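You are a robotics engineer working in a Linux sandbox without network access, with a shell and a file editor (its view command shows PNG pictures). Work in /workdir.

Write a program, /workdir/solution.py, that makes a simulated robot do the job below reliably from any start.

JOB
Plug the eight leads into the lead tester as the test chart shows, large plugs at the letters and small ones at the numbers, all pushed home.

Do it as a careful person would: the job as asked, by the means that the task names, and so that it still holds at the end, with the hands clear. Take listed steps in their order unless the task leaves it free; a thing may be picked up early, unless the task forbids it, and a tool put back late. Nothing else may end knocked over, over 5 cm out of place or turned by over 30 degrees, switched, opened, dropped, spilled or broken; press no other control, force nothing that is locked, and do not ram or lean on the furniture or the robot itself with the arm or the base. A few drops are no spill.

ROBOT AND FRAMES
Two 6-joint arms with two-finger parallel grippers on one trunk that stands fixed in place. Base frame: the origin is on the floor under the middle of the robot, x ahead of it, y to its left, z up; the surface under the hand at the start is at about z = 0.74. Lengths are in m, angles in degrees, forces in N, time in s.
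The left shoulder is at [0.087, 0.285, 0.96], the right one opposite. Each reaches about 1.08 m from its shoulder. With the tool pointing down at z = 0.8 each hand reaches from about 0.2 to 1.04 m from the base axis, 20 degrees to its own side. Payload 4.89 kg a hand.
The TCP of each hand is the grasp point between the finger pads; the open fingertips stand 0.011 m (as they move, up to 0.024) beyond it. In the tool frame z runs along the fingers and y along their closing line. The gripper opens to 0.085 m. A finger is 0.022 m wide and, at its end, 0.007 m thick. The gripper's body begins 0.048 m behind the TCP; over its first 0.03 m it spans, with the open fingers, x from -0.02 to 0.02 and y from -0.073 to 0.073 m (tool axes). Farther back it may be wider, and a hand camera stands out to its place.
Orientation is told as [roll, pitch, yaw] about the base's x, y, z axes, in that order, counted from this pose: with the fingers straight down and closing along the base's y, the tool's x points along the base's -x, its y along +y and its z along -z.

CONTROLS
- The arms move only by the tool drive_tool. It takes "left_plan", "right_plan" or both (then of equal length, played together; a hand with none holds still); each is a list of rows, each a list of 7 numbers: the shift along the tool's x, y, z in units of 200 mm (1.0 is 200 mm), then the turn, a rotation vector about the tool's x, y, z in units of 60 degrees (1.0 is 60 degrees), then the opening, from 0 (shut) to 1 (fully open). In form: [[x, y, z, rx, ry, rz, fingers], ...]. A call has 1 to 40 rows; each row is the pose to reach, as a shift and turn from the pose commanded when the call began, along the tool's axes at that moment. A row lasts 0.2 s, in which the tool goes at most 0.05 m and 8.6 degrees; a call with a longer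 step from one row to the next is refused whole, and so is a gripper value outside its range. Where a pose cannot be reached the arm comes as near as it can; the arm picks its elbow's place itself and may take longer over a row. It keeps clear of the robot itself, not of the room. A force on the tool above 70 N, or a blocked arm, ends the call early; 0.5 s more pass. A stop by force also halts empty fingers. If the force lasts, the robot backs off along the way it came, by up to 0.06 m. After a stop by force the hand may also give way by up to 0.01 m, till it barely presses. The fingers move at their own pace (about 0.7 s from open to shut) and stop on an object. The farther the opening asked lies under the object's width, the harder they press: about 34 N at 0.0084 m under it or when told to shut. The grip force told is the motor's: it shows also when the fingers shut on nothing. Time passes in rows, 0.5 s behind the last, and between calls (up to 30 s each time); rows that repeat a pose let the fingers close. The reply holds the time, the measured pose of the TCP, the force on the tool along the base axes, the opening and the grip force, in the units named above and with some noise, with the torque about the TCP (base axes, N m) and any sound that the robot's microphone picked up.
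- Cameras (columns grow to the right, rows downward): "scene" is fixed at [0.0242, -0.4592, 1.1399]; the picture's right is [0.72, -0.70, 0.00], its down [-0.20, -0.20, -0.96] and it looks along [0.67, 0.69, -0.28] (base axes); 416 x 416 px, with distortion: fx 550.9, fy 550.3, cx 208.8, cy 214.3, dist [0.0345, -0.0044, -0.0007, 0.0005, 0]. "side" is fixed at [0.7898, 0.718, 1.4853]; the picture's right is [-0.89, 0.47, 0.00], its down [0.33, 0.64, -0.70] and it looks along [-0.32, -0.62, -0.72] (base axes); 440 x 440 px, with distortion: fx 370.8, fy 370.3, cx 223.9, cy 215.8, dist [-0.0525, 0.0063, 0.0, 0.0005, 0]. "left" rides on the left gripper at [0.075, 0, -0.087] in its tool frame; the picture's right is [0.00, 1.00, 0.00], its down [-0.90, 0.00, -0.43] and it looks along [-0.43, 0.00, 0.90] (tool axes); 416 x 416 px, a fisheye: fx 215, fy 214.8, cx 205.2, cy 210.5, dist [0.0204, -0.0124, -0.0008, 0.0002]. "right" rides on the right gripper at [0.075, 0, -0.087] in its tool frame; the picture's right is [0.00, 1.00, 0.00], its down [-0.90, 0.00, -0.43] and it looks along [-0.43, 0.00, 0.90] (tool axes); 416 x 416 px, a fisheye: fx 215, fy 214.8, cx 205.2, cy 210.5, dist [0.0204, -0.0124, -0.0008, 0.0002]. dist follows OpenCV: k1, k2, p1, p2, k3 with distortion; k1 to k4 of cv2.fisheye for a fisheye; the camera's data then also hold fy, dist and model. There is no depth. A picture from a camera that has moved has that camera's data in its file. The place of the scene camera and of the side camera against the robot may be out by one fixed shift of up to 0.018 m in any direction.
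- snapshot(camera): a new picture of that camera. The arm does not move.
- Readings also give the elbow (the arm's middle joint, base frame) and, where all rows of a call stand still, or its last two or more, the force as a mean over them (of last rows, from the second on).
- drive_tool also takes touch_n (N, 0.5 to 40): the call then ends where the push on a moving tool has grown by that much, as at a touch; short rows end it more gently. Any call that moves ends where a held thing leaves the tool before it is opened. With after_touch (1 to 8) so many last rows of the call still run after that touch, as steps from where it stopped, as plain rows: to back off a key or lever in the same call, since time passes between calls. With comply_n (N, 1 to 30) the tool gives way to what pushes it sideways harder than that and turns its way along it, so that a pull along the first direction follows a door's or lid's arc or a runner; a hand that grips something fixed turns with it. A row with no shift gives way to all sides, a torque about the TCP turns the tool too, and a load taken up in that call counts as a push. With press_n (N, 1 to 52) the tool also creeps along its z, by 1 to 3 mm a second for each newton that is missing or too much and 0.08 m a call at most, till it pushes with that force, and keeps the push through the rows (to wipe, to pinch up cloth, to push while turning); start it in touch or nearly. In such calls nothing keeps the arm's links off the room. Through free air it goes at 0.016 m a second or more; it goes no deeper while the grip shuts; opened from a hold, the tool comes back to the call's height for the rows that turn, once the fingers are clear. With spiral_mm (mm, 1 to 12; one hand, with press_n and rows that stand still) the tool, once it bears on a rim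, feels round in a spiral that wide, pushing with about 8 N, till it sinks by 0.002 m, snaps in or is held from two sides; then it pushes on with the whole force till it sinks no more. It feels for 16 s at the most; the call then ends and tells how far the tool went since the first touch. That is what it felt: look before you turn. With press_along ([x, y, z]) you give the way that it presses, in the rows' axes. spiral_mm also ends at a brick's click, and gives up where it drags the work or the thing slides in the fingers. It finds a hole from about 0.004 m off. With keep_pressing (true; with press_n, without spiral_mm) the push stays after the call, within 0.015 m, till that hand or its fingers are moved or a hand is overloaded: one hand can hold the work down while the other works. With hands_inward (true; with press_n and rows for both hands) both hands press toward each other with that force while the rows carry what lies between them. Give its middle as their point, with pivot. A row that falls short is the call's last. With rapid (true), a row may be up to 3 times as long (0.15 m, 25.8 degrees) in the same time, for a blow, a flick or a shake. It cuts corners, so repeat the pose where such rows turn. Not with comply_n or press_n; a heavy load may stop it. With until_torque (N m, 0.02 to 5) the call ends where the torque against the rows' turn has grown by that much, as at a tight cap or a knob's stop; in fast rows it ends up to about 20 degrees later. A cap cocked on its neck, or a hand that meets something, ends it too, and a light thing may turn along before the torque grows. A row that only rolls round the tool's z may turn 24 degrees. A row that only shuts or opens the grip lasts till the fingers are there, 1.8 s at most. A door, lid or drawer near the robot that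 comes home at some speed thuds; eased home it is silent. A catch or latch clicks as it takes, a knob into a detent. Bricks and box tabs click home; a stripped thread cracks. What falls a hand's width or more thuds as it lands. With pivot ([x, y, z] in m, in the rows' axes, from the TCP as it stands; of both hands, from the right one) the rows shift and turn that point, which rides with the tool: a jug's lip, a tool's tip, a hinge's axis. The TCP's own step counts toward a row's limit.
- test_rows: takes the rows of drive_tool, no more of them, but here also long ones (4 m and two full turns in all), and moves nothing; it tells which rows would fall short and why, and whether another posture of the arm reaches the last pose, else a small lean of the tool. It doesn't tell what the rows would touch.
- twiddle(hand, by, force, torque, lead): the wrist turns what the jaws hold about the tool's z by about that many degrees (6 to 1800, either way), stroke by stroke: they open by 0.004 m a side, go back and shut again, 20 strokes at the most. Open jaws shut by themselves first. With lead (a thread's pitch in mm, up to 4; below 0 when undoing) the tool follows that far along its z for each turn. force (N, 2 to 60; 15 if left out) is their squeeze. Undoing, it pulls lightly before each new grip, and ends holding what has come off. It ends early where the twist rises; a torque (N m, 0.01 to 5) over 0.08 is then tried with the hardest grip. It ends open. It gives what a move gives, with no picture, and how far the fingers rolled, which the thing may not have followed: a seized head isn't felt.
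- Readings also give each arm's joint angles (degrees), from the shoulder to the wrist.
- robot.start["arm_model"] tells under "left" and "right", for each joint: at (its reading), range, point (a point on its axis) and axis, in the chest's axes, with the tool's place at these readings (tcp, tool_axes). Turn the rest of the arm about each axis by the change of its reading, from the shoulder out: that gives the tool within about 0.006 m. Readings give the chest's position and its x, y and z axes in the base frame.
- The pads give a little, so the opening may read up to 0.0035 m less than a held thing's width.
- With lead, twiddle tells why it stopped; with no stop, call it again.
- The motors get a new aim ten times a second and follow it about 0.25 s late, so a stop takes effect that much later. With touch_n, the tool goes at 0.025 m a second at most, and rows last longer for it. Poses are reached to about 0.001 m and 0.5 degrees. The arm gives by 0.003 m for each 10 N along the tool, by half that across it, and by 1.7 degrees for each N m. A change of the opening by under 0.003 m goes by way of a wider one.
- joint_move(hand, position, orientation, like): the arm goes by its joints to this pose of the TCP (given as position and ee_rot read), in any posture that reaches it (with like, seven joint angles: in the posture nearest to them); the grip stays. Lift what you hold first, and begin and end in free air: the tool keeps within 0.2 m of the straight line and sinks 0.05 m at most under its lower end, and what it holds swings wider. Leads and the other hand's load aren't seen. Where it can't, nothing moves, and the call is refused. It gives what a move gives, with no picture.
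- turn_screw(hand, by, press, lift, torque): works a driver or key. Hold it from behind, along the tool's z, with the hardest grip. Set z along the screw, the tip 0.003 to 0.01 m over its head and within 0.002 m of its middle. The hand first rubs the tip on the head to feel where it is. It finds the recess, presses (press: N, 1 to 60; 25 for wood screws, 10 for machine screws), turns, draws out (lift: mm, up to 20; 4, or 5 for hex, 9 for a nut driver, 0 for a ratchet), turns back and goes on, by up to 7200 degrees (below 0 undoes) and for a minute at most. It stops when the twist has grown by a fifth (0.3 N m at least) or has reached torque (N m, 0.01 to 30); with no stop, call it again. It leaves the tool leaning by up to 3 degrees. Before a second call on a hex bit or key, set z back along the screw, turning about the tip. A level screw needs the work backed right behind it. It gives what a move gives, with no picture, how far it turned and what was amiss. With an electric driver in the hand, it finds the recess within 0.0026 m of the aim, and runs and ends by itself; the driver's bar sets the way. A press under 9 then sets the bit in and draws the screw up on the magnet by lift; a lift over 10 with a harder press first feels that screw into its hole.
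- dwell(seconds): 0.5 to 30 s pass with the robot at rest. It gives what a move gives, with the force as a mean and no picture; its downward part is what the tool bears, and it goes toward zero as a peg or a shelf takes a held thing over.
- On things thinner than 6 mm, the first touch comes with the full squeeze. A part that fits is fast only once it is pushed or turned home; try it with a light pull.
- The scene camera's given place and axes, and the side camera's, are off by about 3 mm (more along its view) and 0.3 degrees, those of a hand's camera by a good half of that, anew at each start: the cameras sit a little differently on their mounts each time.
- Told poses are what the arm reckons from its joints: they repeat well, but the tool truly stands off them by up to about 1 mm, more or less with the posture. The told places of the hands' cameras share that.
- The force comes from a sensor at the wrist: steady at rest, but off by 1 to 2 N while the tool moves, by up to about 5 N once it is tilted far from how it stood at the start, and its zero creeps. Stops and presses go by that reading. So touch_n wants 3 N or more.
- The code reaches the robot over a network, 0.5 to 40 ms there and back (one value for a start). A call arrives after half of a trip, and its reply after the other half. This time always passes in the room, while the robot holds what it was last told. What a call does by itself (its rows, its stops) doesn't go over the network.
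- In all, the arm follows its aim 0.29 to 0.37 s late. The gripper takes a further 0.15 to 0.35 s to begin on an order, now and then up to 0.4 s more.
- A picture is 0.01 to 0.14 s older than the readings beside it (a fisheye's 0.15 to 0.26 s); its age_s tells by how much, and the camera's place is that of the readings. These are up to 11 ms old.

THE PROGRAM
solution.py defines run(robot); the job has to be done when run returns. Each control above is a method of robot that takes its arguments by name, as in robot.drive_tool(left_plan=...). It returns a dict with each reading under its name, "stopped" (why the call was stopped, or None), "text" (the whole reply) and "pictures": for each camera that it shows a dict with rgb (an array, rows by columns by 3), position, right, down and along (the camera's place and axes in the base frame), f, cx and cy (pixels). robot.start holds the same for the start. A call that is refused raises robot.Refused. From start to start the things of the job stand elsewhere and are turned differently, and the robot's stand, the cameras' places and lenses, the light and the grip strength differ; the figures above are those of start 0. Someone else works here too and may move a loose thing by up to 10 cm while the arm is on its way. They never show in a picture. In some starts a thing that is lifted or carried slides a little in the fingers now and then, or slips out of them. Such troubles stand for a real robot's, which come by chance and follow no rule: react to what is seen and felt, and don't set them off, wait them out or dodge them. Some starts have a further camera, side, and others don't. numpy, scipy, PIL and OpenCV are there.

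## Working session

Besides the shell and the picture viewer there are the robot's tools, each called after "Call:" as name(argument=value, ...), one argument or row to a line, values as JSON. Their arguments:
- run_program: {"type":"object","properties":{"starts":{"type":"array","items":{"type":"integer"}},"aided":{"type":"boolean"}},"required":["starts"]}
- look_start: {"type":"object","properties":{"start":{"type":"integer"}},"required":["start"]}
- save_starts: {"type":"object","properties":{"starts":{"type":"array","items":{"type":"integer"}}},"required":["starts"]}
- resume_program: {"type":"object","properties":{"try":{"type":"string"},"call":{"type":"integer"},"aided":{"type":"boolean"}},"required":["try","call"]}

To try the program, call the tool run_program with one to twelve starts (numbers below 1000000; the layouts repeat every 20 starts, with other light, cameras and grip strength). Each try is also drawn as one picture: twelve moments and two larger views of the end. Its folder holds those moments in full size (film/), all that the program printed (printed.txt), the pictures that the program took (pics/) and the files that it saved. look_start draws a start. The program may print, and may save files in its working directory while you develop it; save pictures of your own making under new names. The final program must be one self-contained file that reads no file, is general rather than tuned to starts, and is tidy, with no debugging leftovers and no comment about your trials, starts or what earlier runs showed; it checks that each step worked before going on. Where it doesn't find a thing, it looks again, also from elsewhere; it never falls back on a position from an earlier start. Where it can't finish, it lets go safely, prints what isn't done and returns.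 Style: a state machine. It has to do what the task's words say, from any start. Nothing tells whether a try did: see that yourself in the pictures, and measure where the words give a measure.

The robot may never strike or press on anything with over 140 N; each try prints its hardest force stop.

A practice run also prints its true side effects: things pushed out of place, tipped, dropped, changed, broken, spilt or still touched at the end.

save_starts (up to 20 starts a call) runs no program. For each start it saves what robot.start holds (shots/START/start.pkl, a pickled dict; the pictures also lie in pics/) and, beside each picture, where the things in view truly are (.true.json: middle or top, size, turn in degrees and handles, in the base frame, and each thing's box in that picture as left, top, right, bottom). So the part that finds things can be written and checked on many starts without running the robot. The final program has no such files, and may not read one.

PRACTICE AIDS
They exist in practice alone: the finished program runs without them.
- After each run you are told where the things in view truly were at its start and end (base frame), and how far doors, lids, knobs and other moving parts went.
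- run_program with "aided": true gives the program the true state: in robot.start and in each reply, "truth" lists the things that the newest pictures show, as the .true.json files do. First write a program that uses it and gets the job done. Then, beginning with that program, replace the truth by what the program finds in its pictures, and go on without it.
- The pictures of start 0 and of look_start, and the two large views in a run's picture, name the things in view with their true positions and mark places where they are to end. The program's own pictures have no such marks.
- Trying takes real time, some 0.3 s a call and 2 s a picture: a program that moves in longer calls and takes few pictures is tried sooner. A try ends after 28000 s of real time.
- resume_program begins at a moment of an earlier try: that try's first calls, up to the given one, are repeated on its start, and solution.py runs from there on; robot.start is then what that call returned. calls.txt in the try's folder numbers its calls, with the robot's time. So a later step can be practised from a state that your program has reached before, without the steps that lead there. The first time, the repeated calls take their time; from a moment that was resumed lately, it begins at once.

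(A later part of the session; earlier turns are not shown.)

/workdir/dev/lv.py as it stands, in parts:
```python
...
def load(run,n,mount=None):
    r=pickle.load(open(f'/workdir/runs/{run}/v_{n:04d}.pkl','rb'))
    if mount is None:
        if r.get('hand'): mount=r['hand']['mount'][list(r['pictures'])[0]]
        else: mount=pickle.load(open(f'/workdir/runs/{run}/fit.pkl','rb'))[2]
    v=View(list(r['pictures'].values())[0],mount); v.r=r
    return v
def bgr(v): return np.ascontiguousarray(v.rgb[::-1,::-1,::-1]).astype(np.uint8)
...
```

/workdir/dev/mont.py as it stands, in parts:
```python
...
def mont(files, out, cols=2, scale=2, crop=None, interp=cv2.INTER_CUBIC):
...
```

View /workdir/v/a.png

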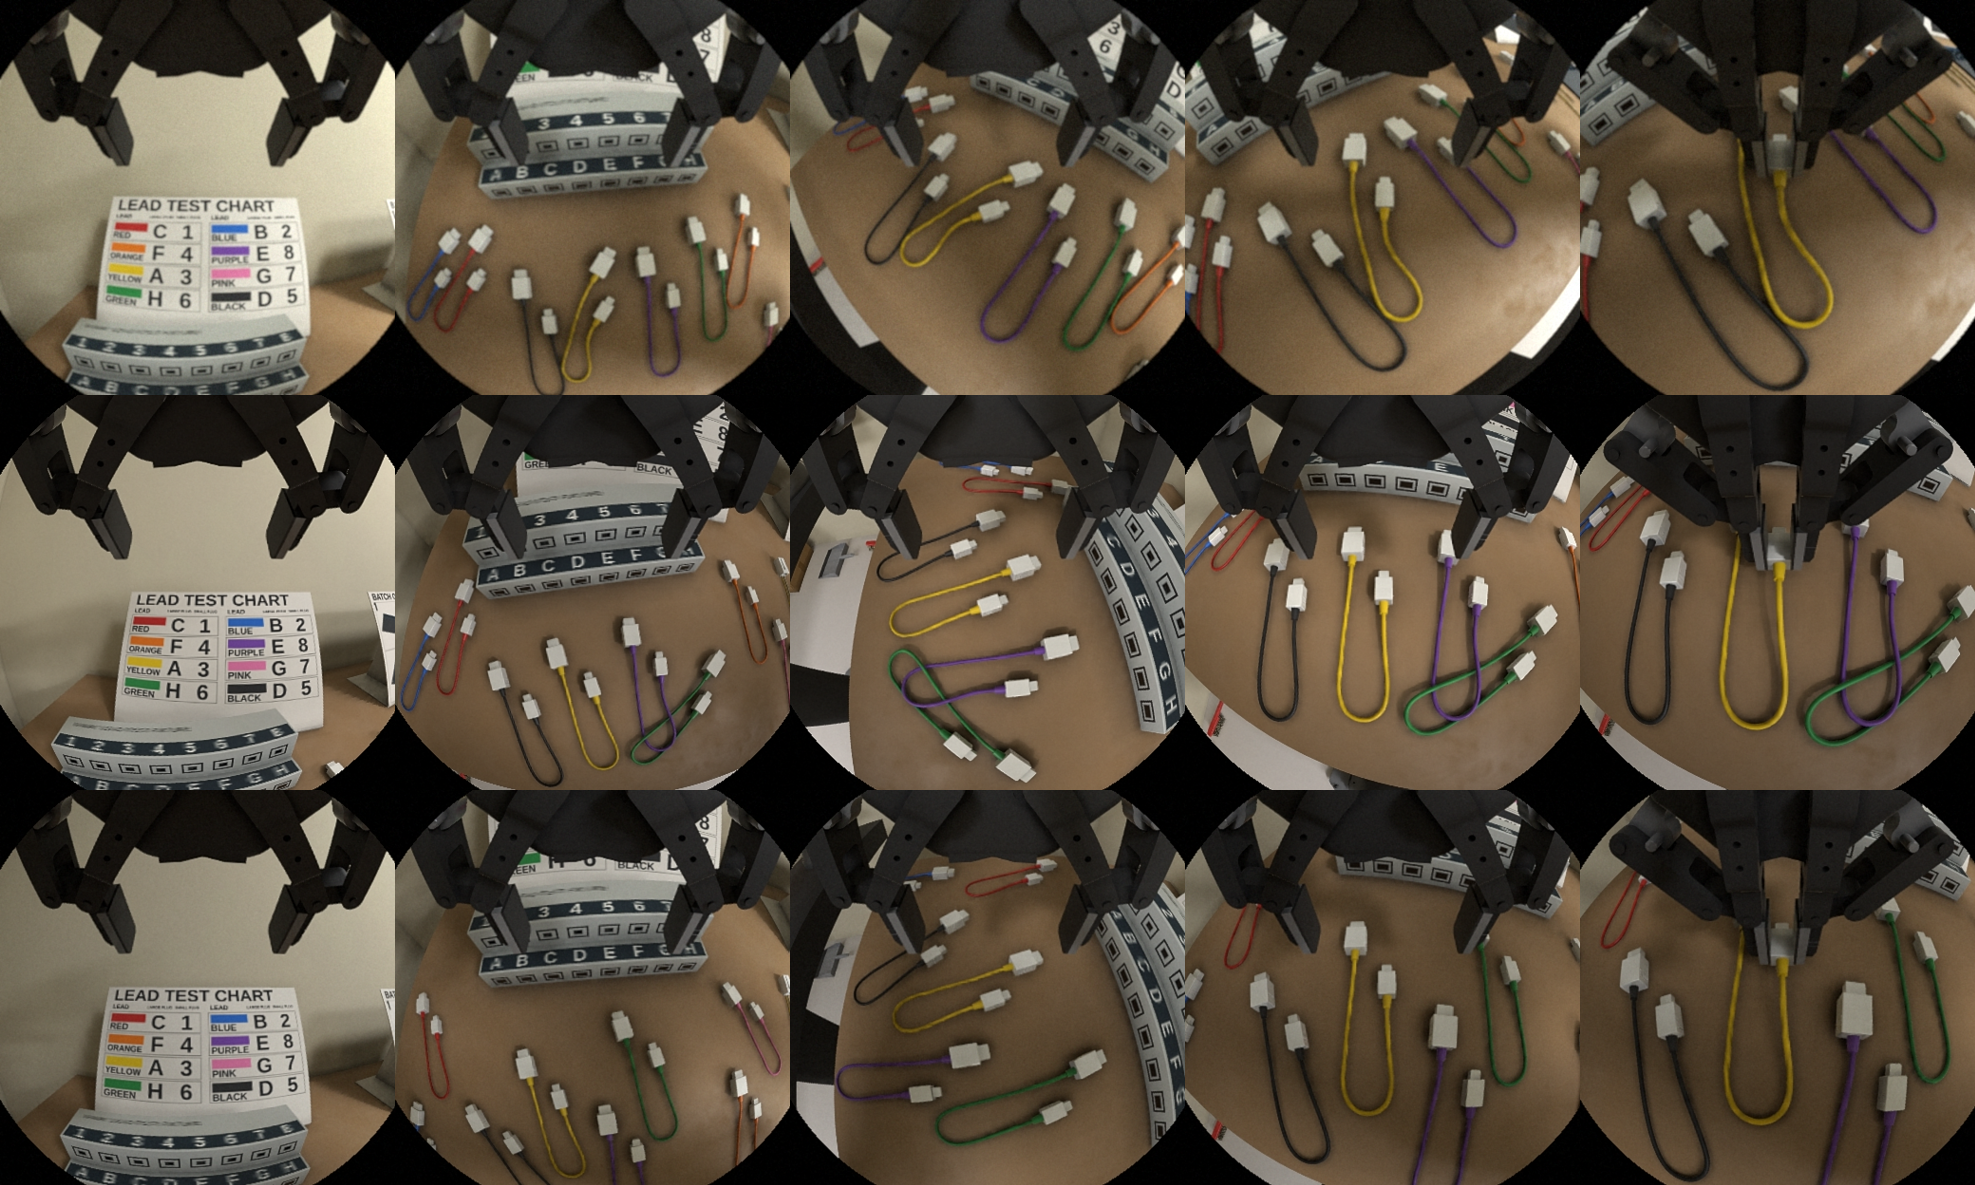

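```bash
cd /workdir && ls . src dev runs && cat src/a_geom.py src/b_tester.py src/e_hand.py
```

```text
.:
dev
pics
runs
shots
solution.py
src
start0
v

dev:
base.py
dbg.py
e1.py
e2.py
e3.py
e4.py
e5.py
e6.py
lv.py
m1.py
m2.py
m3.py
m4.py
mont.py
t1.py
t2.py
x0.npy

runs:
002_start0
003_start0
004_start0
005_start0
006_start0
007_start0
008_start17
008_start3
008_start5
008_start8

src:
a_geom.py
b_tester.py
e_hand.py
import itertools
import math

import cv2
import numpy as np
from scipy.optimize import least_squares, linear_sum_assignment
from scipy.spatial.transform import Rotation
from scipy.special import ndtr

TABLE = 0.74
UP = np.array([0.0, 0.0, 1.0])


# ---------------------------------------------------------------- geometry and cameras

def turned(yaw=0.0, pitch=0.0, roll=0.0):
    """Axes (ahead, left, up) as columns, turned by the given degrees."""
    return Rotation.from_euler("xyz", [roll, pitch, yaw], degrees=True).as_matrix()


def heading(axes):
    return math.degrees(math.atan2(axes[1, 0], axes[0, 0]))


def wrap(angle):
    return (angle + 180.0) % 360.0 - 180.0


class Frame:
    """A place with axes (ahead, left, up)."""

    def __init__(self, origin, axes):
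        self.origin, self.axes = np.array(origin, float), axes

    def at(self, ahead=0.0, left=0.0, up=0.0):
        return self.world(np.stack(np.broadcast_arrays(ahead, left, up), -1))

    def world(self, local):
        return self.origin + local @ self.axes.T

    def local(self, point):
        return (point - self.origin) @ self.axes

    @property
    def yaw(self):
        return heading(self.axes)


# What the open gripper hides in its own camera's picture: (right, down) from the centre, in focal lengths.
GRIPPER_HALF = np.array([(0.0, 0.56), (0.20, 0.55), (0.33, 0.61), (0.40, 0.49), (0.30, 0.26), (0.34, 0.11),
                         (0.45, 0.11), (0.58, 0.31), (0.78, 0.34), (1.10, 0.80), (1.10, 1.10), (0.0, 1.10)])


class View:
    """One picture of a hand camera. `mount` is the camera's shift and turn off its told place."""

    def __init__(self, picture, mount):
        self.rgb = np.asarray(picture["rgb"], np.float32)
        self.told = np.array(picture["position"], float)
        u, _, vt = np.linalg.svd(np.array([picture["right"], picture["down"], picture["along"]], float))
        self.told_axes = u @ vt
        self.focal = np.array([picture["f"], picture["fy"]], float)
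        self.centre = np.array([picture["cx"], picture["cy"]], float)
        self.dist = np.array(picture["dist"], float)
        self.remount(mount)
        self.clear = np.zeros(self.rgb.shape[:2], np.uint8)
        cv2.circle(self.clear, tuple(int(c) for c in self.centre), int(1.05 * self.focal[0]), 1, -1)
        for side in (-1, 1):
            cv2.fillPoly(self.clear, [np.int32(GRIPPER_HALF * [side, 1] * self.focal + self.centre)], 0)

    def remount(self, mount):
        self.position = self.told + mount[:3] @ self.told_axes
        self.axes = Rotation.from_rotvec(mount[3:]).as_matrix() @ self.told_axes

    def stretch(self, angle):
        return 1 + angle ** 2 * np.polyval(self.dist[::-1], angle ** 2)

    def project(self, points):
        q = (points - self.position) @ self.axes.T
        radius = np.hypot(q[..., 0], q[..., 1]) + 1e-12
        angle = np.arctan2(radius, q[..., 2])
        return q[..., :2] * (angle * self.stretch(angle) / radius)[..., None] * self.focal + self.centre

    def rays(self, pixels):
        m = (pixels - self.centre) / self.focal
        radius = np.linalg.norm(m, axis=-1) + 1e-12
        angle = radius / self.stretch(radius / self.stretch(radius))
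        return np.concatenate([m * (np.sin(angle) / radius)[..., None], np.cos(angle)[..., None]], -1) @ self.axes

    def sample(self, points, image=None):
        """The picture's values where these points (a grid) show."""
        pixels = self.project(points).astype(np.float32)
        return cv2.remap(self.rgb if image is None else image, pixels[..., 0], pixels[..., 1], cv2.INTER_LINEAR)


def span(half, step):
    count = int(round(half / step))
    return np.arange(-count, count + 1) * step


def soft_box(a, b, size_a, size_b, blur):
    """A blurred rectangle about the origin, on the grid of a (rows) and b (columns)."""
    def band(x, size):
        return ndtr((x + size / 2) / blur) - ndtr((x - size / 2) / blur)
    return np.outer(band(a, size_a), band(b, size_b)).astype(np.float32)


def best_match(image, template):
    """Correlation and (row, column) offset from the image's middle at which the template fits best."""
    score = cv2.matchTemplate(image, template, cv2.TM_CCOEFF_NORMED)
    _, top, _, (col, row) = cv2.minMaxLoc(score)
    place = np.array([row, col], float)
    if not (0 < row < score.shape[0] - 1 and 0 < col < score.shape[1] - 1):
        return 0.0, place * 0
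    for axis, (lo, hi) in enumerate([(score[row - 1, col], score[row + 1, col]),
                                     (score[row, col - 1], score[row, col + 1])]):
        place[axis] += 0.5 * (hi - lo) / (2 * top - lo - hi + 1e-9)
    return top, place - (np.array(score.shape) - 1) / 2


# ---------------------------------------------------------------- the tester

# The tester's frame lies on the table under the middle of the lower row, with "ahead" into the sockets.
SOCKETS = 8
PITCH = 0.038
TESTER_HALF = 0.159
TESTER_DEPTH = 0.102
FACE = {"large": 0.0, "small": 0.034}
SOCKET_HEIGHT = {"large": 0.0212, "small": 0.0674}
TIER_HEIGHT = {"large": 0.045, "small": 0.0912}
HOLE = {"large": (0.0092, 0.015), "small": (0.0076, 0.0106)}
LABEL_AHEAD = 0.0148
MOUNT_SPREAD = np.array([0.002] * 3 + [0.0035] * 3)


def socket_place(kind, index):
    return np.array([FACE[kind], ((SOCKETS - 1) / 2 - index) * PITCH, SOCKET_HEIGHT[kind]])


def spot_tester(view):
    """The tester's rough frame, from the two dark label strips on its tiers; None if they don't show."""
    step = 0.002
    ahead, left = span(0.0175, step), span(TESTER_HALF, step)
    strip = 1 - soft_box(ahead, left, 0.0235, 0.312, step)
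    for index in range(SOCKETS):
        strip += 0.55 * soft_box(ahead, left - socket_place("large", index)[1], 0.016, 0.013, step)
    grey = view.rgb.mean(2)
    middle = view.position + (view.axes[2] - 0.3 * view.axes[1]) * (view.position[2] - TABLE)
    grid = span(0.42, step)

    def search(yaw):
        frame = Frame([middle[0], middle[1], TABLE], turned(yaw))
        score = sum(cv2.matchTemplate(
            view.sample(frame.at(grid[:, None] + FACE[kind] + LABEL_AHEAD, grid[None], TIER_HEIGHT[kind]), grey),
            strip, cv2.TM_CCOEFF_NORMED) for kind in FACE) / 2
        _, top, _, (col, row) = cv2.minMaxLoc(score)
        return top, Frame(frame.at(grid[row + len(ahead) // 2], grid[col + len(left) // 2]), frame.axes)

    _, frame = max((search(yaw) for yaw in range(-60, 61, 3)), key=lambda found: found[0])
    score, frame = max((search(frame.yaw + d) for d in span(2, 0.5)), key=lambda found: found[0])
    return frame if score > 0.5 else None


def spot_sockets(view, tester, reach=0.008):
    """The empty sockets that show near their expected places: (kind, index, pixel) of each."""
    step, found = 0.0005, []
    grey = view.rgb.mean(2)
    up, left = span(0.0125, step), span(0.0155, step)
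    wide_up, wide_left = span(0.0125 + reach, step), span(0.0155 + reach, step)
    for kind, index in itertools.product(FACE, range(SOCKETS)):
        socket = Frame(tester.world(socket_place(kind, index)), tester.axes)
        sight = socket.local(view.position)
        distance = np.linalg.norm(sight)
        if -sight[0] < 0.3 * distance:
            continue
        blur = 0.8 * distance / view.focal[0]
        template = (soft_box(up, left, 0.0156, 0.0211, blur) - soft_box(up, left, 0.020, 0.0255, blur)
                    - soft_box(up, left, *HOLE[kind], blur))
        score, shift = best_match(view.sample(socket.at(0, wide_left[None], wide_up[:, None]), grey), template)
        if score > 0.78:
            found.append((kind, index, view.project(socket.at(0, shift[1] * step, shift[0] * step))))
    return found


def fit_tester(sightings, tester, mount=None):
    """Fits the tester's frame to sockets seen in views, and the camera's mount unless it is given.

    Returns the frame, the mount and the typical miss in pixels.
    """
    def unpack(x):
        return Frame(tester.origin + x[:3], turned(tester.yaw + math.degrees(x[3]))), x[4:] if mount is None else mount

    def misses(x):
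        frame, trial = unpack(x)
        out = []
        for view, sockets in sightings:
            view.remount(trial)
            out += [view.project(frame.world(socket_place(kind, index))) - pixel for kind, index, pixel in sockets]
        return np.concatenate([np.ravel(out) / 0.3, [(frame.origin[2] - TABLE) / 0.001],
                               x[4:] / MOUNT_SPREAD[:len(x) - 4]])

    fit = least_squares(misses, np.zeros(10 if mount is None else 4), loss="soft_l1", x_scale=0.001)
    return *unpack(fit.x), 0.3 * float(np.median(np.abs(misses(fit.x))))


# ---------------------------------------------------------------- the hands

FULL_OPENING = 0.085
CAMERA = np.array([-0.075, 0.0, 0.087])     # in the hand's frame (ahead, left, up)
TOOL = np.diag([-1.0, 1.0, -1.0])           # the tool's axes in the hand's frame
WRIST_OFFSET = 0.1333


class Hand:
    """One arm with its camera. A pose is (x, y, z, yaw, pitch, roll); the yaw is not wrapped."""

    def __init__(self, robot, side):
        self.robot, self.side = robot, side
        self.sign = 1 if side == "left" else -1
        self.base = np.array(robot.start["arm_model"][side]["point"][0][:2]) + robot.start["chest position"][:2]
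        self.mount = np.zeros(6)
        self.opening = FULL_OPENING
        self.aim = np.zeros(6)
        self.read(robot.start)
        self.aim = self.pose.copy()

    def read(self, reply):
        roll, pitch, yaw = reply[self.side + "_ee_rot"]
        self.pose = np.array([*reply[self.side + "_position"], self.aim[3] + wrap(yaw - self.aim[3]), pitch, roll])
        self.force = np.array(reply.get(self.side + "_mean force", reply[self.side + "_ft_force"]), float)
        self.width = reply[self.side + "_width"]
        self.heard = str(reply.get("heard", ""))
        self.stopped = reply["stopped"]

    @property
    def frame(self):
        return Frame(self.pose[:3], turned(*self.pose[3:]))

    def wrist_turn(self, point, yaw):
        """The last joint's angle with the fingers down at this point, or None if the point is out of reach."""
        dx, dy = point[:2] - self.base
        radius = math.hypot(dx, dy)
        if not 0.26 < radius < 0.89:
            return None
        return yaw - math.degrees(math.atan2(dy, dx) + self.sign * math.asin(WRIST_OFFSET / radius))

    def reaches(self, point, yaw):
        turn = self.wrist_turn(point, yaw)
        return turn is not None and abs(turn) < 168

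    def move(self, *poses, opening=None, step=0.045, rest=0, **options):
        """Drives through the poses and rests there for so many rows. Returns False if it was stopped."""
        if opening is not None:
            self.opening = min(opening, FULL_OPENING)
        path, last = [], self.aim
        for pose in poses or [self.aim]:
            pose = np.array([*pose, 0, 0][:6], float)
            count = max(1, math.ceil(np.linalg.norm(pose[:3] - last[:3]) / step),
                        math.ceil(np.abs(pose[3:] - last[3:]).sum() / 8.4))
            path += [last + (pose - last) * (i + 1) / count for i in range(count)]
            last = pose
        path += [last] * rest
        while path:
            count = sum(1 for _ in itertools.takewhile(lambda p: abs(p[3] - self.aim[3]) < 150, path[:40]))
            part, path = path[:count], path[count:]
            axes = turned(*self.aim[3:]) @ TOOL
            rows = [[*((pose[:3] - self.aim[:3]) @ axes / 0.2),
                     *(Rotation.from_matrix(axes.T @ turned(*pose[3:]) @ TOOL).as_rotvec(degrees=True) / 60),
                     self.opening / FULL_OPENING] for pose in part]
            reply = self.robot.drive_tool(**{self.side + "_plan": np.array(rows).tolist()}, **options)
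            self.aim = part[-1]
            self.read(reply)
            if self.stopped or "commanded pose is now" in reply["text"]:
                self.aim = self.pose.copy()
            if self.stopped:
                return False
        return True

    def look(self):
        return View(self.robot.snapshot(camera=self.side)["pictures"][self.side], self.mount)

    def pose_for_camera(self, point, yaw, pitch=0.0):
        return np.array([*(point - turned(yaw, pitch) @ CAMERA), yaw, pitch, 0.0])
```

```bash
cd /workdir && cat dev/dbg.py dev/lv.py dev/e6.py dev/mont.py; ls runs/008_start3
```

```text
import pickle as _pk, time as _tm
_log = open('log.txt', 'w', buffering=1)
def dbg(*a): print(*a, file=_log)
class Logged:
    def __init__(self, robot):
        self._r = robot; self.start = robot.start; self.Refused = robot.Refused; self.n = 0; self.last = {}
    def __getattr__(self, name):
        def call(**kw):
            t0 = _tm.time()
            r = getattr(self._r, name)(**kw)
            self.n += 1
            if name == 'snapshot':
                d = dict(r); d['last'] = self.last; d['hand'] = DEBUG.get('state', lambda: None)()
                _pk.dump(d, open(f'v_{self.n:04d}.pkl', 'wb'))
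                dbg(f'  [{self.n}] snap {kw["camera"]}')
            elif 't' in r:
                self.last = {k: v for k, v in r.items() if k not in ('pictures', 'truth', 'text')}
                s = 'left' if 'left_plan' in kw or kw.get('hand') == 'left' or name == 'dwell' else 'right'
                o = {k: v for k, v in kw.items() if not k.endswith('plan')}
                dbg(f"  [{self.n}] t={r['t']} ({_tm.time()-t0:.0f}s) {s[0]} n={len(kw.get(s+'_plan', []))} {o or ''} p={r[s+'_position']} r={r[s+'_ee_rot']} F={r.get(s+'_mean force', r[s+'_ft_force'])} w={r[s+'_width']} {r.get('heard', '')} {r['stopped'] or ''}")
            return r
        return call
DEBUG = {}
import sys,pickle,glob,time; sys.path.insert(0,'/workdir/dev')
from mont import mont
for _f in sorted(glob.glob('/workdir/src/[a-e]_*.py')): exec(compile(open(_f).read(),_f,'exec'))
def load(run,n,mount=None):
    r=pickle.load(open(f'/workdir/runs/{run}/v_{n:04d}.pkl','rb'))
    if mount is None:
        if r.get('hand'): mount=r['hand']['mount'][list(r['pictures'])[0]]
        else: mount=pickle.load(open(f'/workdir/runs/{run}/fit.pkl','rb'))[2]
    v=View(list(r['pictures'].values())[0],mount); v.r=r
    return v
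def bgr(v): return np.ascontiguousarray(v.rgb[::-1,::-1,::-1]).astype(np.uint8)
def tester_of(run):
    o,y,_=pickle.load(open(f'/workdir/runs/{run}/fit.pkl','rb')); return Frame(o,turned(y))

def run(robot):
    robot = Logged(robot)
    L, R = Hand(robot, 'left'), Hand(robot, 'right')
    tester = spot_tester(View(robot.start['pictures']['left'], L.mount))
    R.move([0.25, -0.6, 1.1, 0])
    L.move(L.pose_for_camera(tester.at(-0.08, 0, 0.36), tester.yaw), rest=2)
    tester = spot_tester(L.look())
    L.move(L.pose_for_camera(np.array([*tester.at(-0.14)[:2], 1.03]), 0, -62), rest=2); L.look()
    S = []
    for a, l, u, y, p in [(-0.16, 0, 0.17, 0, -30), (-0.12, 0.10, 0.18, -45, -15), (-0.12, -0.10, 0.18, 45, -15), (-0.11, 0, 0.14, 0, 0)]:
        L.move(L.pose_for_camera(tester.at(a, l, u), tester.yaw+y, p), rest=2)
        v = L.look(); so = spot_sockets(v, tester); S.append((v, so))
        print(len(so), end=' ')
    tester, L.mount, miss = fit_tester(S, tester)
    print('FIT', tester.origin.round(4), round(tester.yaw, 2), (L.mount*1000).round(1), round(miss, 3))
    _pk.dump((tester.origin, tester.yaw, L.mount), open('fit.pkl', 'wb'))
    for l in (0.27, 0.0, -0.27):
        L.move(L.pose_for_camera(np.array([tester.origin[0]-0.13, tester.origin[1]+l, 1.0]), 0), rest=2); L.look()
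    th = {t['name']: t for t in robot.start['truth']}
    for nm in ('green lead small plug', 'yellow lead large plug', 'yellow lead small plug'):
        t = th[nm]; c = np.array(t['centre']); y = t['yaw']+90
        L.move([*(c+0.11*UP), y+70], rest=2); L.look()
        L.move([*(c+0.075*UP), y], rest=2); L.look()
    a = turned(y)[:, 0]
    L.move([*(c+0.05*UP-0.002*a), y], opening=0.028)
    L.move([*(c+0.0205*UP-0.002*a), y], touch_n=6)
    L.move(opening=0)
    L.move([*(c+0.035*UP-0.002*a), y], rest=2); L.look()
    L.move([*(c+0.0205*UP-0.002*a), y])
    L.move(opening=0.028)
    L.move([*(c+0.1*UP-0.002*a), y])
import sys, cv2, numpy as np
def mont(files, out, cols=2, scale=2, crop=None, interp=cv2.INTER_CUBIC):
    ims=[]
    for f in files:
        im=cv2.imread(f) if isinstance(f,str) else f
        if crop: im=im[crop[1]:crop[3],crop[0]:crop[2]]
        ims.append(cv2.resize(im,None,fx=scale,fy=scale,interpolation=interp))
    h=max(i.shape[0] for i in ims); w=max(i.shape[1] for i in ims)
    rows=(len(ims)+cols-1)//cols
    M=np.zeros((rows*h,cols*w,3),np.uint8)
    for k,i in enumerate(ims):
        M[(k//cols)*h:(k//cols)*h+i.shape[0],(k%cols)*w:(k%cols)*w+i.shape[1]]=i
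    cv2.imwrite(out,M)
if __name__=='__main__':
    mont(sys.argv[4:],sys.argv[1],int(sys.argv[2]),float(sys.argv[3]))
calls.txt
film
film.png
fit.pkl
pics
printed.txt
solution.py
v_0003.pkl
v_0005.pkl
v_0007.pkl
v_0009.pkl
v_0011.pkl
v_0013.pkl
v_0015.pkl
v_0017.pkl
v_0019.pkl
v_0021.pkl
v_0023.pkl
v_0025.pkl
v_0027.pkl
v_0029.pkl
v_0031.pkl
v_0036.pkl
```

```bash
cd /workdir && cat > dev/m5.py <<'E'
from lv import *
ims=[]
for run in ['008_start3','008_start5','008_start8','008_start17']:
    for n in (15,17,19):
        ims.append(bgr(load(run,n)))
mont(ims,'/workdir/v/a.png',3,1.25)
E
cd dev && python m5.py; python - <<'E'
import pickle
r=pickle.load(open('/workdir/runs/008_start3/v_0017.pkl','rb'))
for t in r['truth']: print(t)
E
```

```text
{'name': 'red test lead', 'centre': [0.369, 0.241, 0.743], 'corners': [[0.317, 0.254, 0.742], [0.444, 0.209, 0.747], [0.444, 0.209, 0.747], [0.329, 0.275, 0.742]], 'top_z': 0.748}
{'name': 'red lead large plug', 'centre': [0.462, 0.198, 0.747], 'size': [0.02, 0.015, 0.046], 'yaw': -121.0, 'tilt': 90, 'foot_top_z': [0.74, 0.755]}
{'name': 'red lead small plug', 'centre': [0.404, 0.198, 0.746], 'size': [0.015, 0.012, 0.04], 'yaw': -121.0, 'tilt': 90, 'foot_top_z': [0.74, 0.752]}
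{'name': 'orange test lead', 'centre': [0.413, -0.173, 0.743], 'corners': [[0.361, -0.17, 0.742], [0.491, -0.191, 0.747], [0.491, -0.191, 0.747], [0.371, -0.147, 0.742]], 'top_z': 0.748}
{'name': 'orange lead large plug', 'centre': [0.511, -0.199, 0.747], 'size': [0.02, 0.015, 0.046], 'yaw': -112.0, 'tilt': 90, 'foot_top_z': [0.74, 0.755]}
{'name': 'orange lead small plug', 'centre': [0.457, -0.21, 0.746], 'size': [0.015, 0.012, 0.04], 'yaw': -111.0, 'tilt': 90, 'foot_top_z': [0.74, 0.752]}
{'name': 'yellow test lead', 'centre': [0.338, 0.056, 0.743], 'corners': [[0.286, 0.051, 0.742], [0.419, 0.04, 0.747], [0.419, 0.04, 0.747], [0.288, 0.073, 0.742]], 'top_z': 0.748}
{'name': 'yellow lead large plug', 'centre': [0.437, 0.029, 0.747], 'size': [0.02, 0.015, 0.046], 'yaw': -120.0, 'tilt': 90, 'foot_top_z': [0.74, 0.755]}
{'name': 'yellow lead small plug', 'centre': [0.38, 0.028, 0.746], 'size': [0.015, 0.012, 0.04], 'yaw': -120.0, 'tilt': 90, 'foot_top_z': [0.74, 0.752]}
{'name': 'green test lead', 'centre': [0.375, -0.121, 0.743], 'corners': [[0.322, -0.115, 0.742], [0.326, -0.139, 0.742], [0.454, -0.103, 0.747], [0.454, -0.103, 0.747]], 'top_z': 0.748}
{'name': 'green lead large plug', 'centre': [0.475, -0.1, 0.747], 'size': [0.02, 0.015, 0.046], 'yaw': -82.0, 'tilt': 90, 'foot_top_z': [0.74, 0.755]}
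{'name': 'green lead small plug', 'centre': [0.429, -0.137, 0.746], 'size': [0.015, 0.012, 0.04], 'yaw': -88.0, 'tilt': 90, 'foot_top_z': [0.74, 0.752]}
{'name': 'blue test lead', 'centre': [0.365, 0.306, 0.743], 'corners': [[0.314, 0.323, 0.742], [0.437, 0.268, 0.747], [0.437, 0.268, 0.747], [0.328, 0.343, 0.742]], 'top_z': 0.748}
{'name': 'blue lead large plug', 'centre': [0.454, 0.256, 0.747], 'size': [0.02, 0.015, 0.046], 'yaw': -126.0, 'tilt': 90, 'foot_top_z': [0.74, 0.755]}
{'name': 'blue lead small plug', 'centre': [0.397, 0.26, 0.746], 'size': [0.015, 0.012, 0.04], 'yaw': -126.0, 'tilt': 90, 'foot_top_z': [0.74, 0.752]}
{'name': 'purple test lead', 'centre': [0.336, -0.046, 0.743], 'corners': [[0.287, -0.04, 0.742], [0.287, -0.065, 0.742], [0.415, -0.027, 0.747], [0.415, -0.027, 0.747]], 'top_z': 0.748}
```

View /workdir/v/a.png

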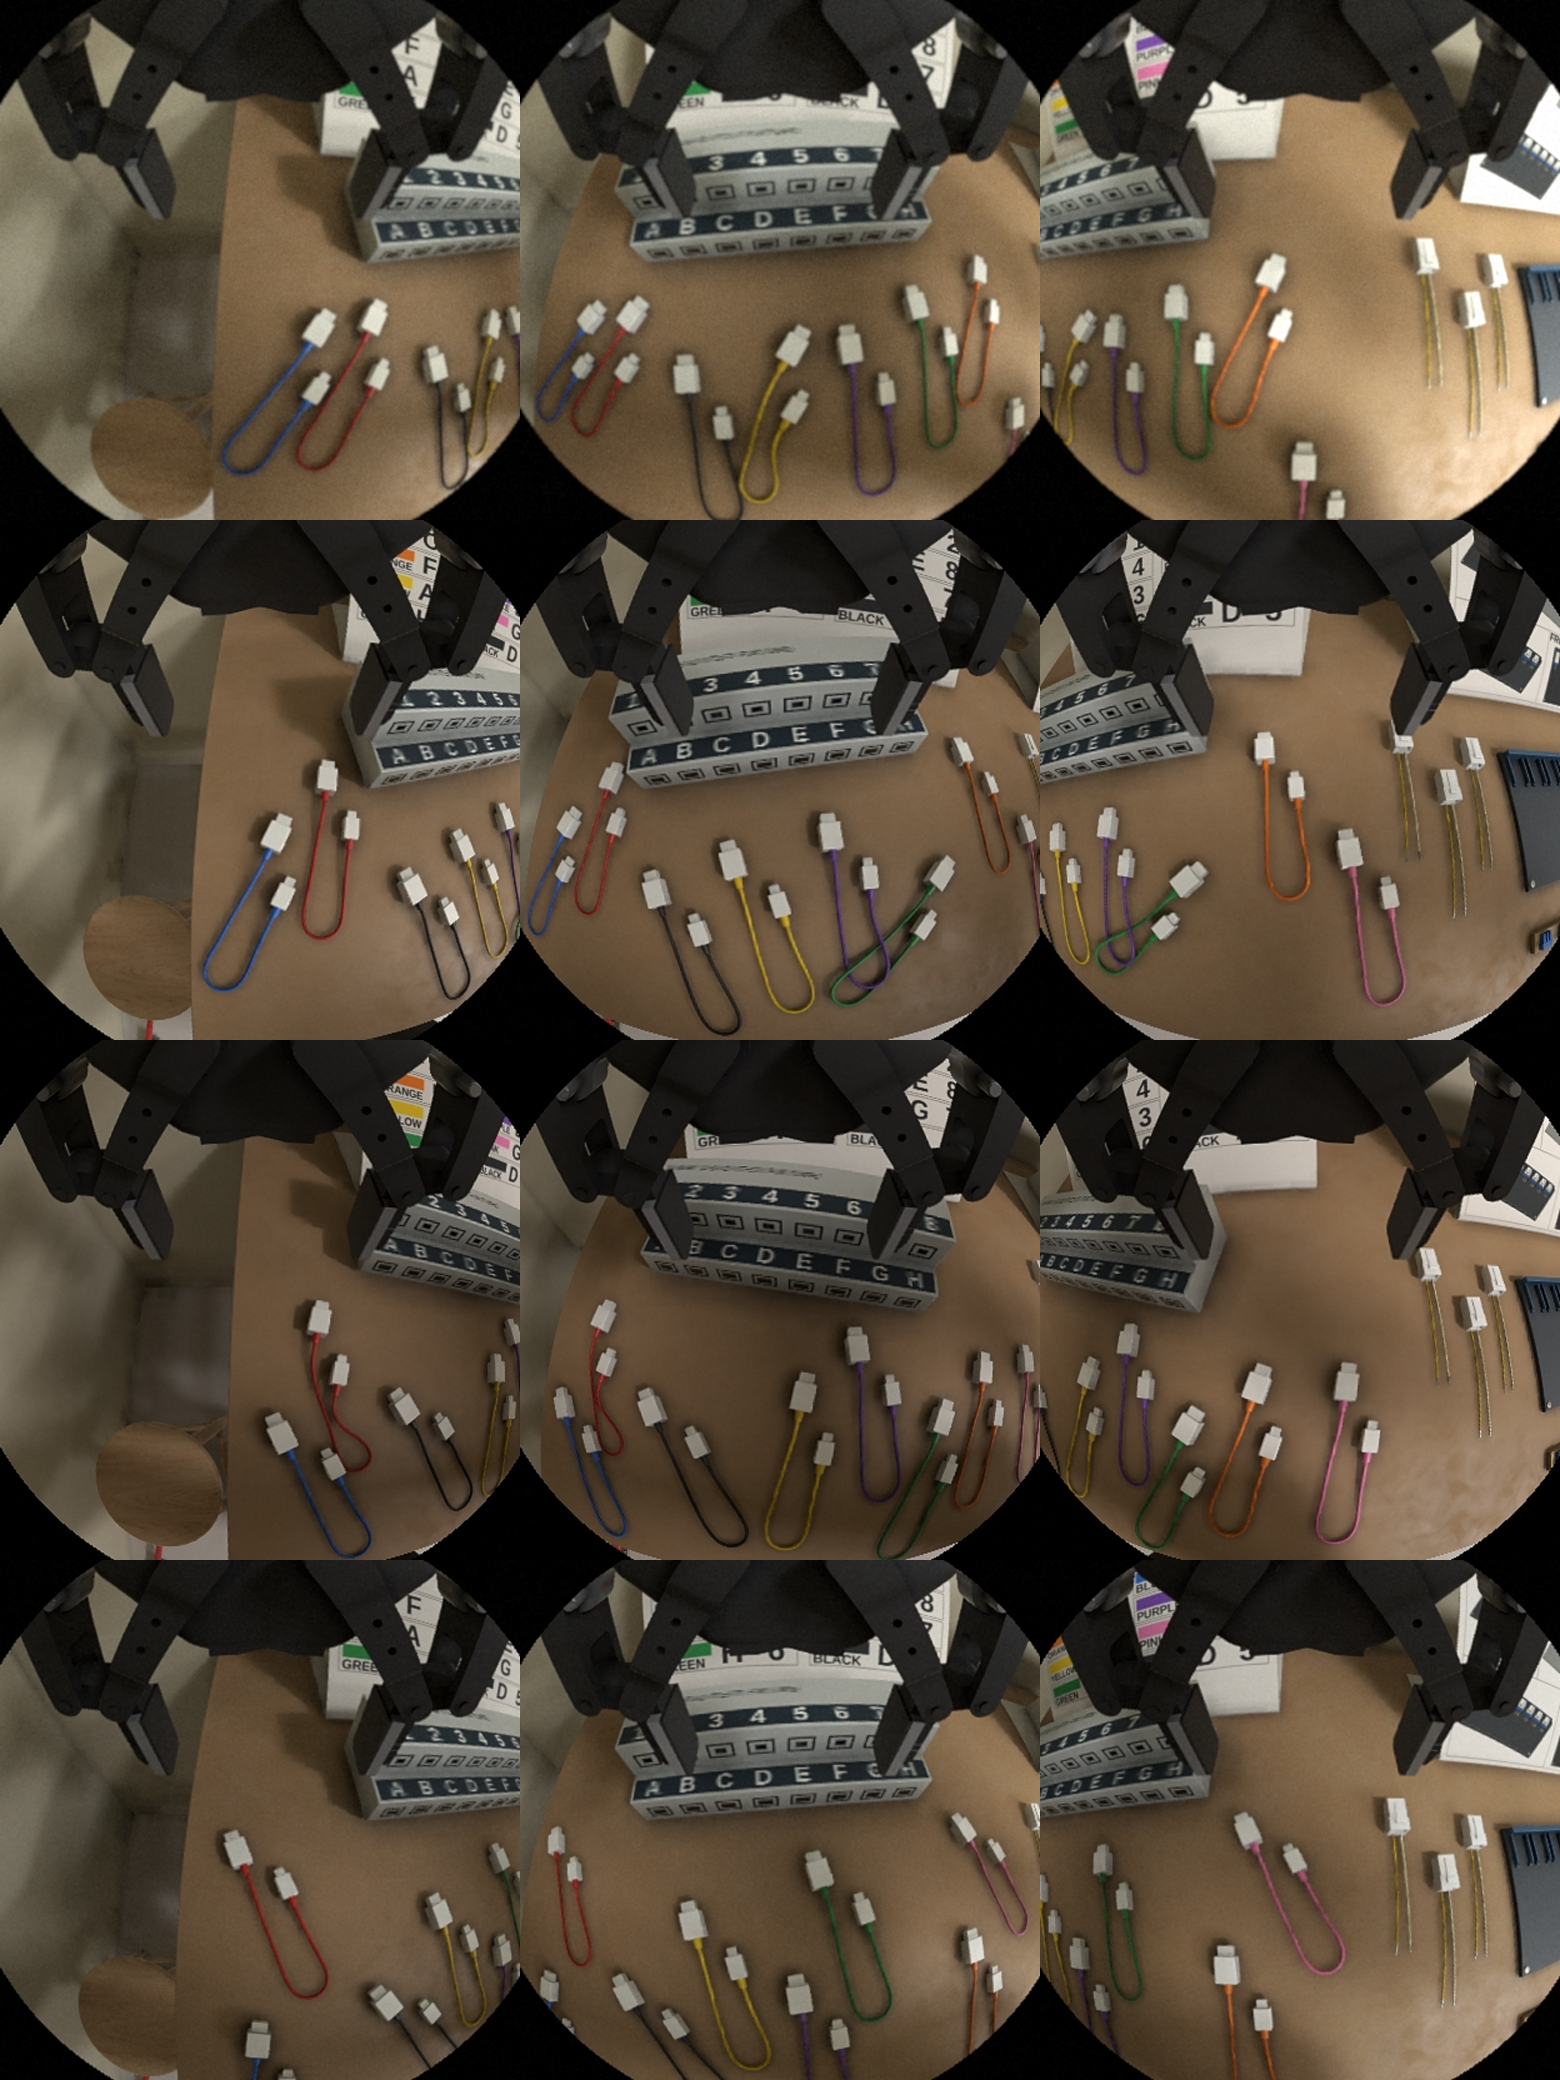

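```bash
cd /workdir && cat > dev/m6.py <<'E'
from lv import *
ims=[]
for run in ['008_start3','008_start5','008_start17']:
    for n in (21,27,31,36):
        v=load(run,n)
        im=bgr(v)[130:290,130:290]
        f=im.astype(np.float32)
        k=np.median(f[...,0]/(f[...,2]+1))
        w=f[...,0]-k*f[...,2]
        ims+= [im, cv2.cvtColor(np.clip(w*2.5+60,0,255).astype(np.uint8),cv2.COLOR_GRAY2BGR)]
        print(run,n,round(float(k),3))
mont(ims,'/workdir/v/a.png',6,1.7)
E
cd dev && python m6.py
```

```text
008_start3 21 0.55
008_start3 27 0.542
008_start3 31 0.527
008_start3 36 0.507
008_start5 21 0.565
008_start5 27 0.569
008_start5 31 0.574
008_start5 36 0.57
008_start17 21 0.536
008_start17 27 0.546
008_start17 31 0.527
008_start17 36 0.521
```

View /workdir/v/a.png

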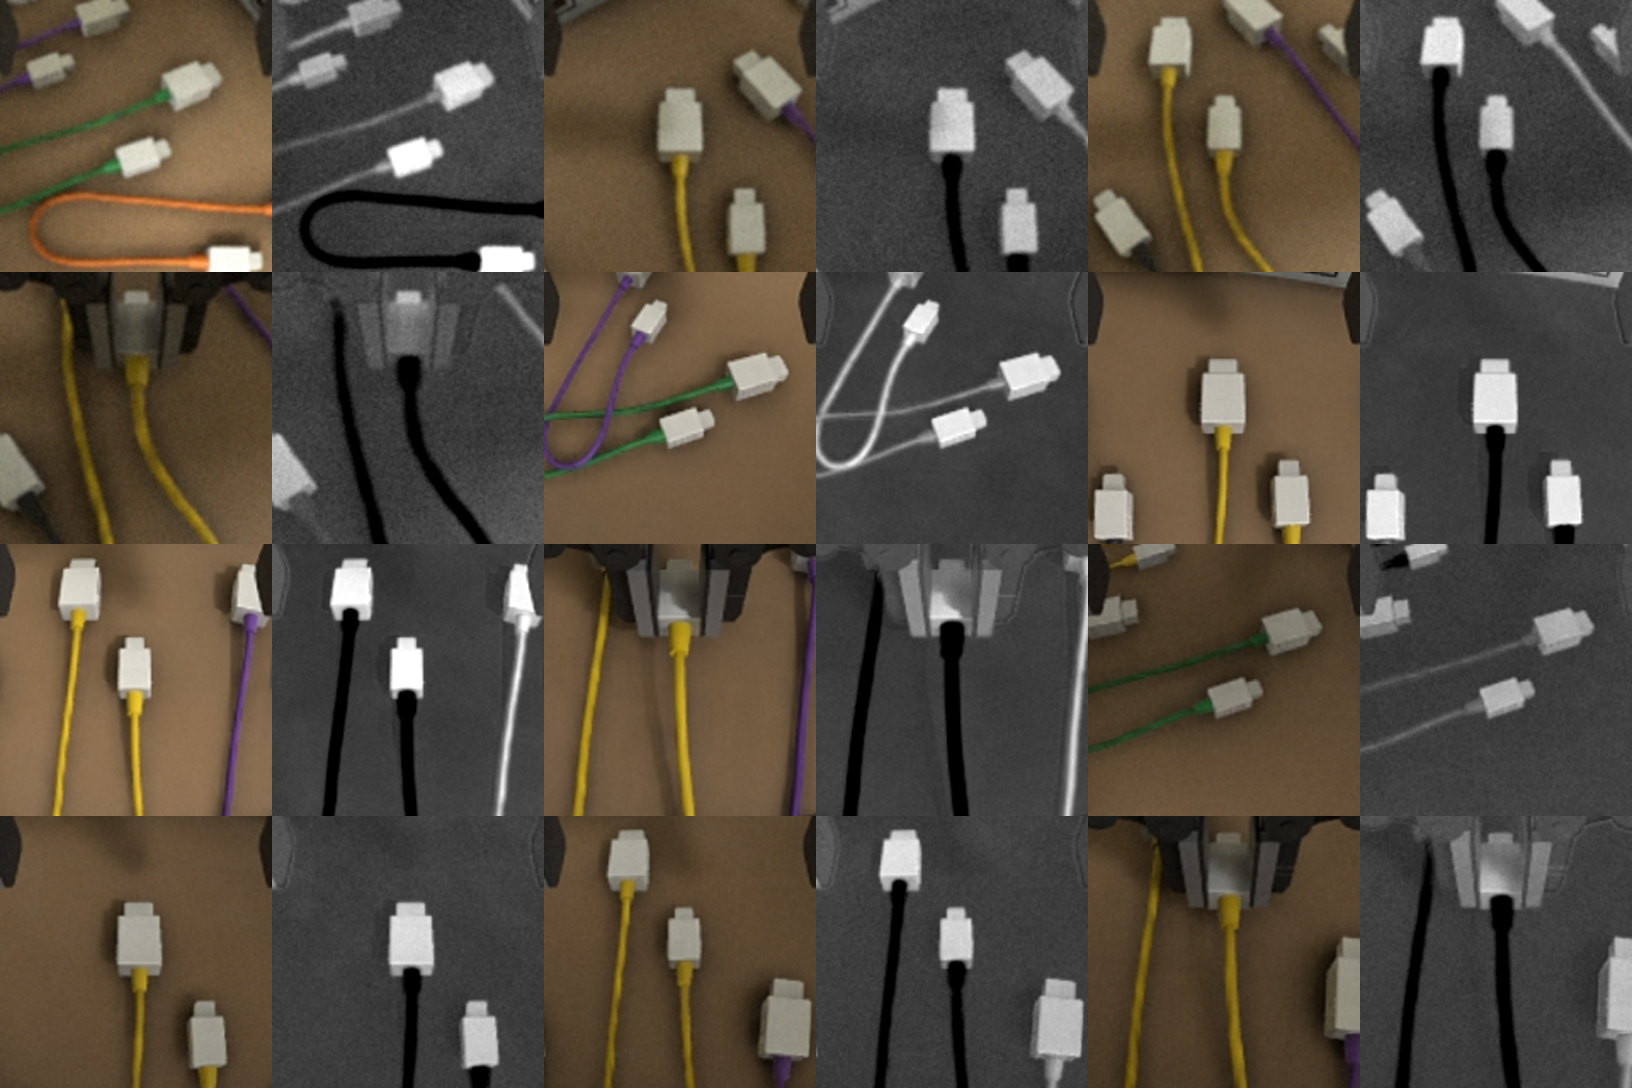

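```bash
cd /workdir && cat > dev/m7.py <<'E'
from lv import *
ims=[]
for run in ['008_start3','008_start5','008_start8','008_start17']:
    v=load(run,5)
    ims.append(bgr(v))
mont(ims,'/workdir/v/a.png',2,1.8)
E
cd dev && python m7.py
```

```text
(no output)
```

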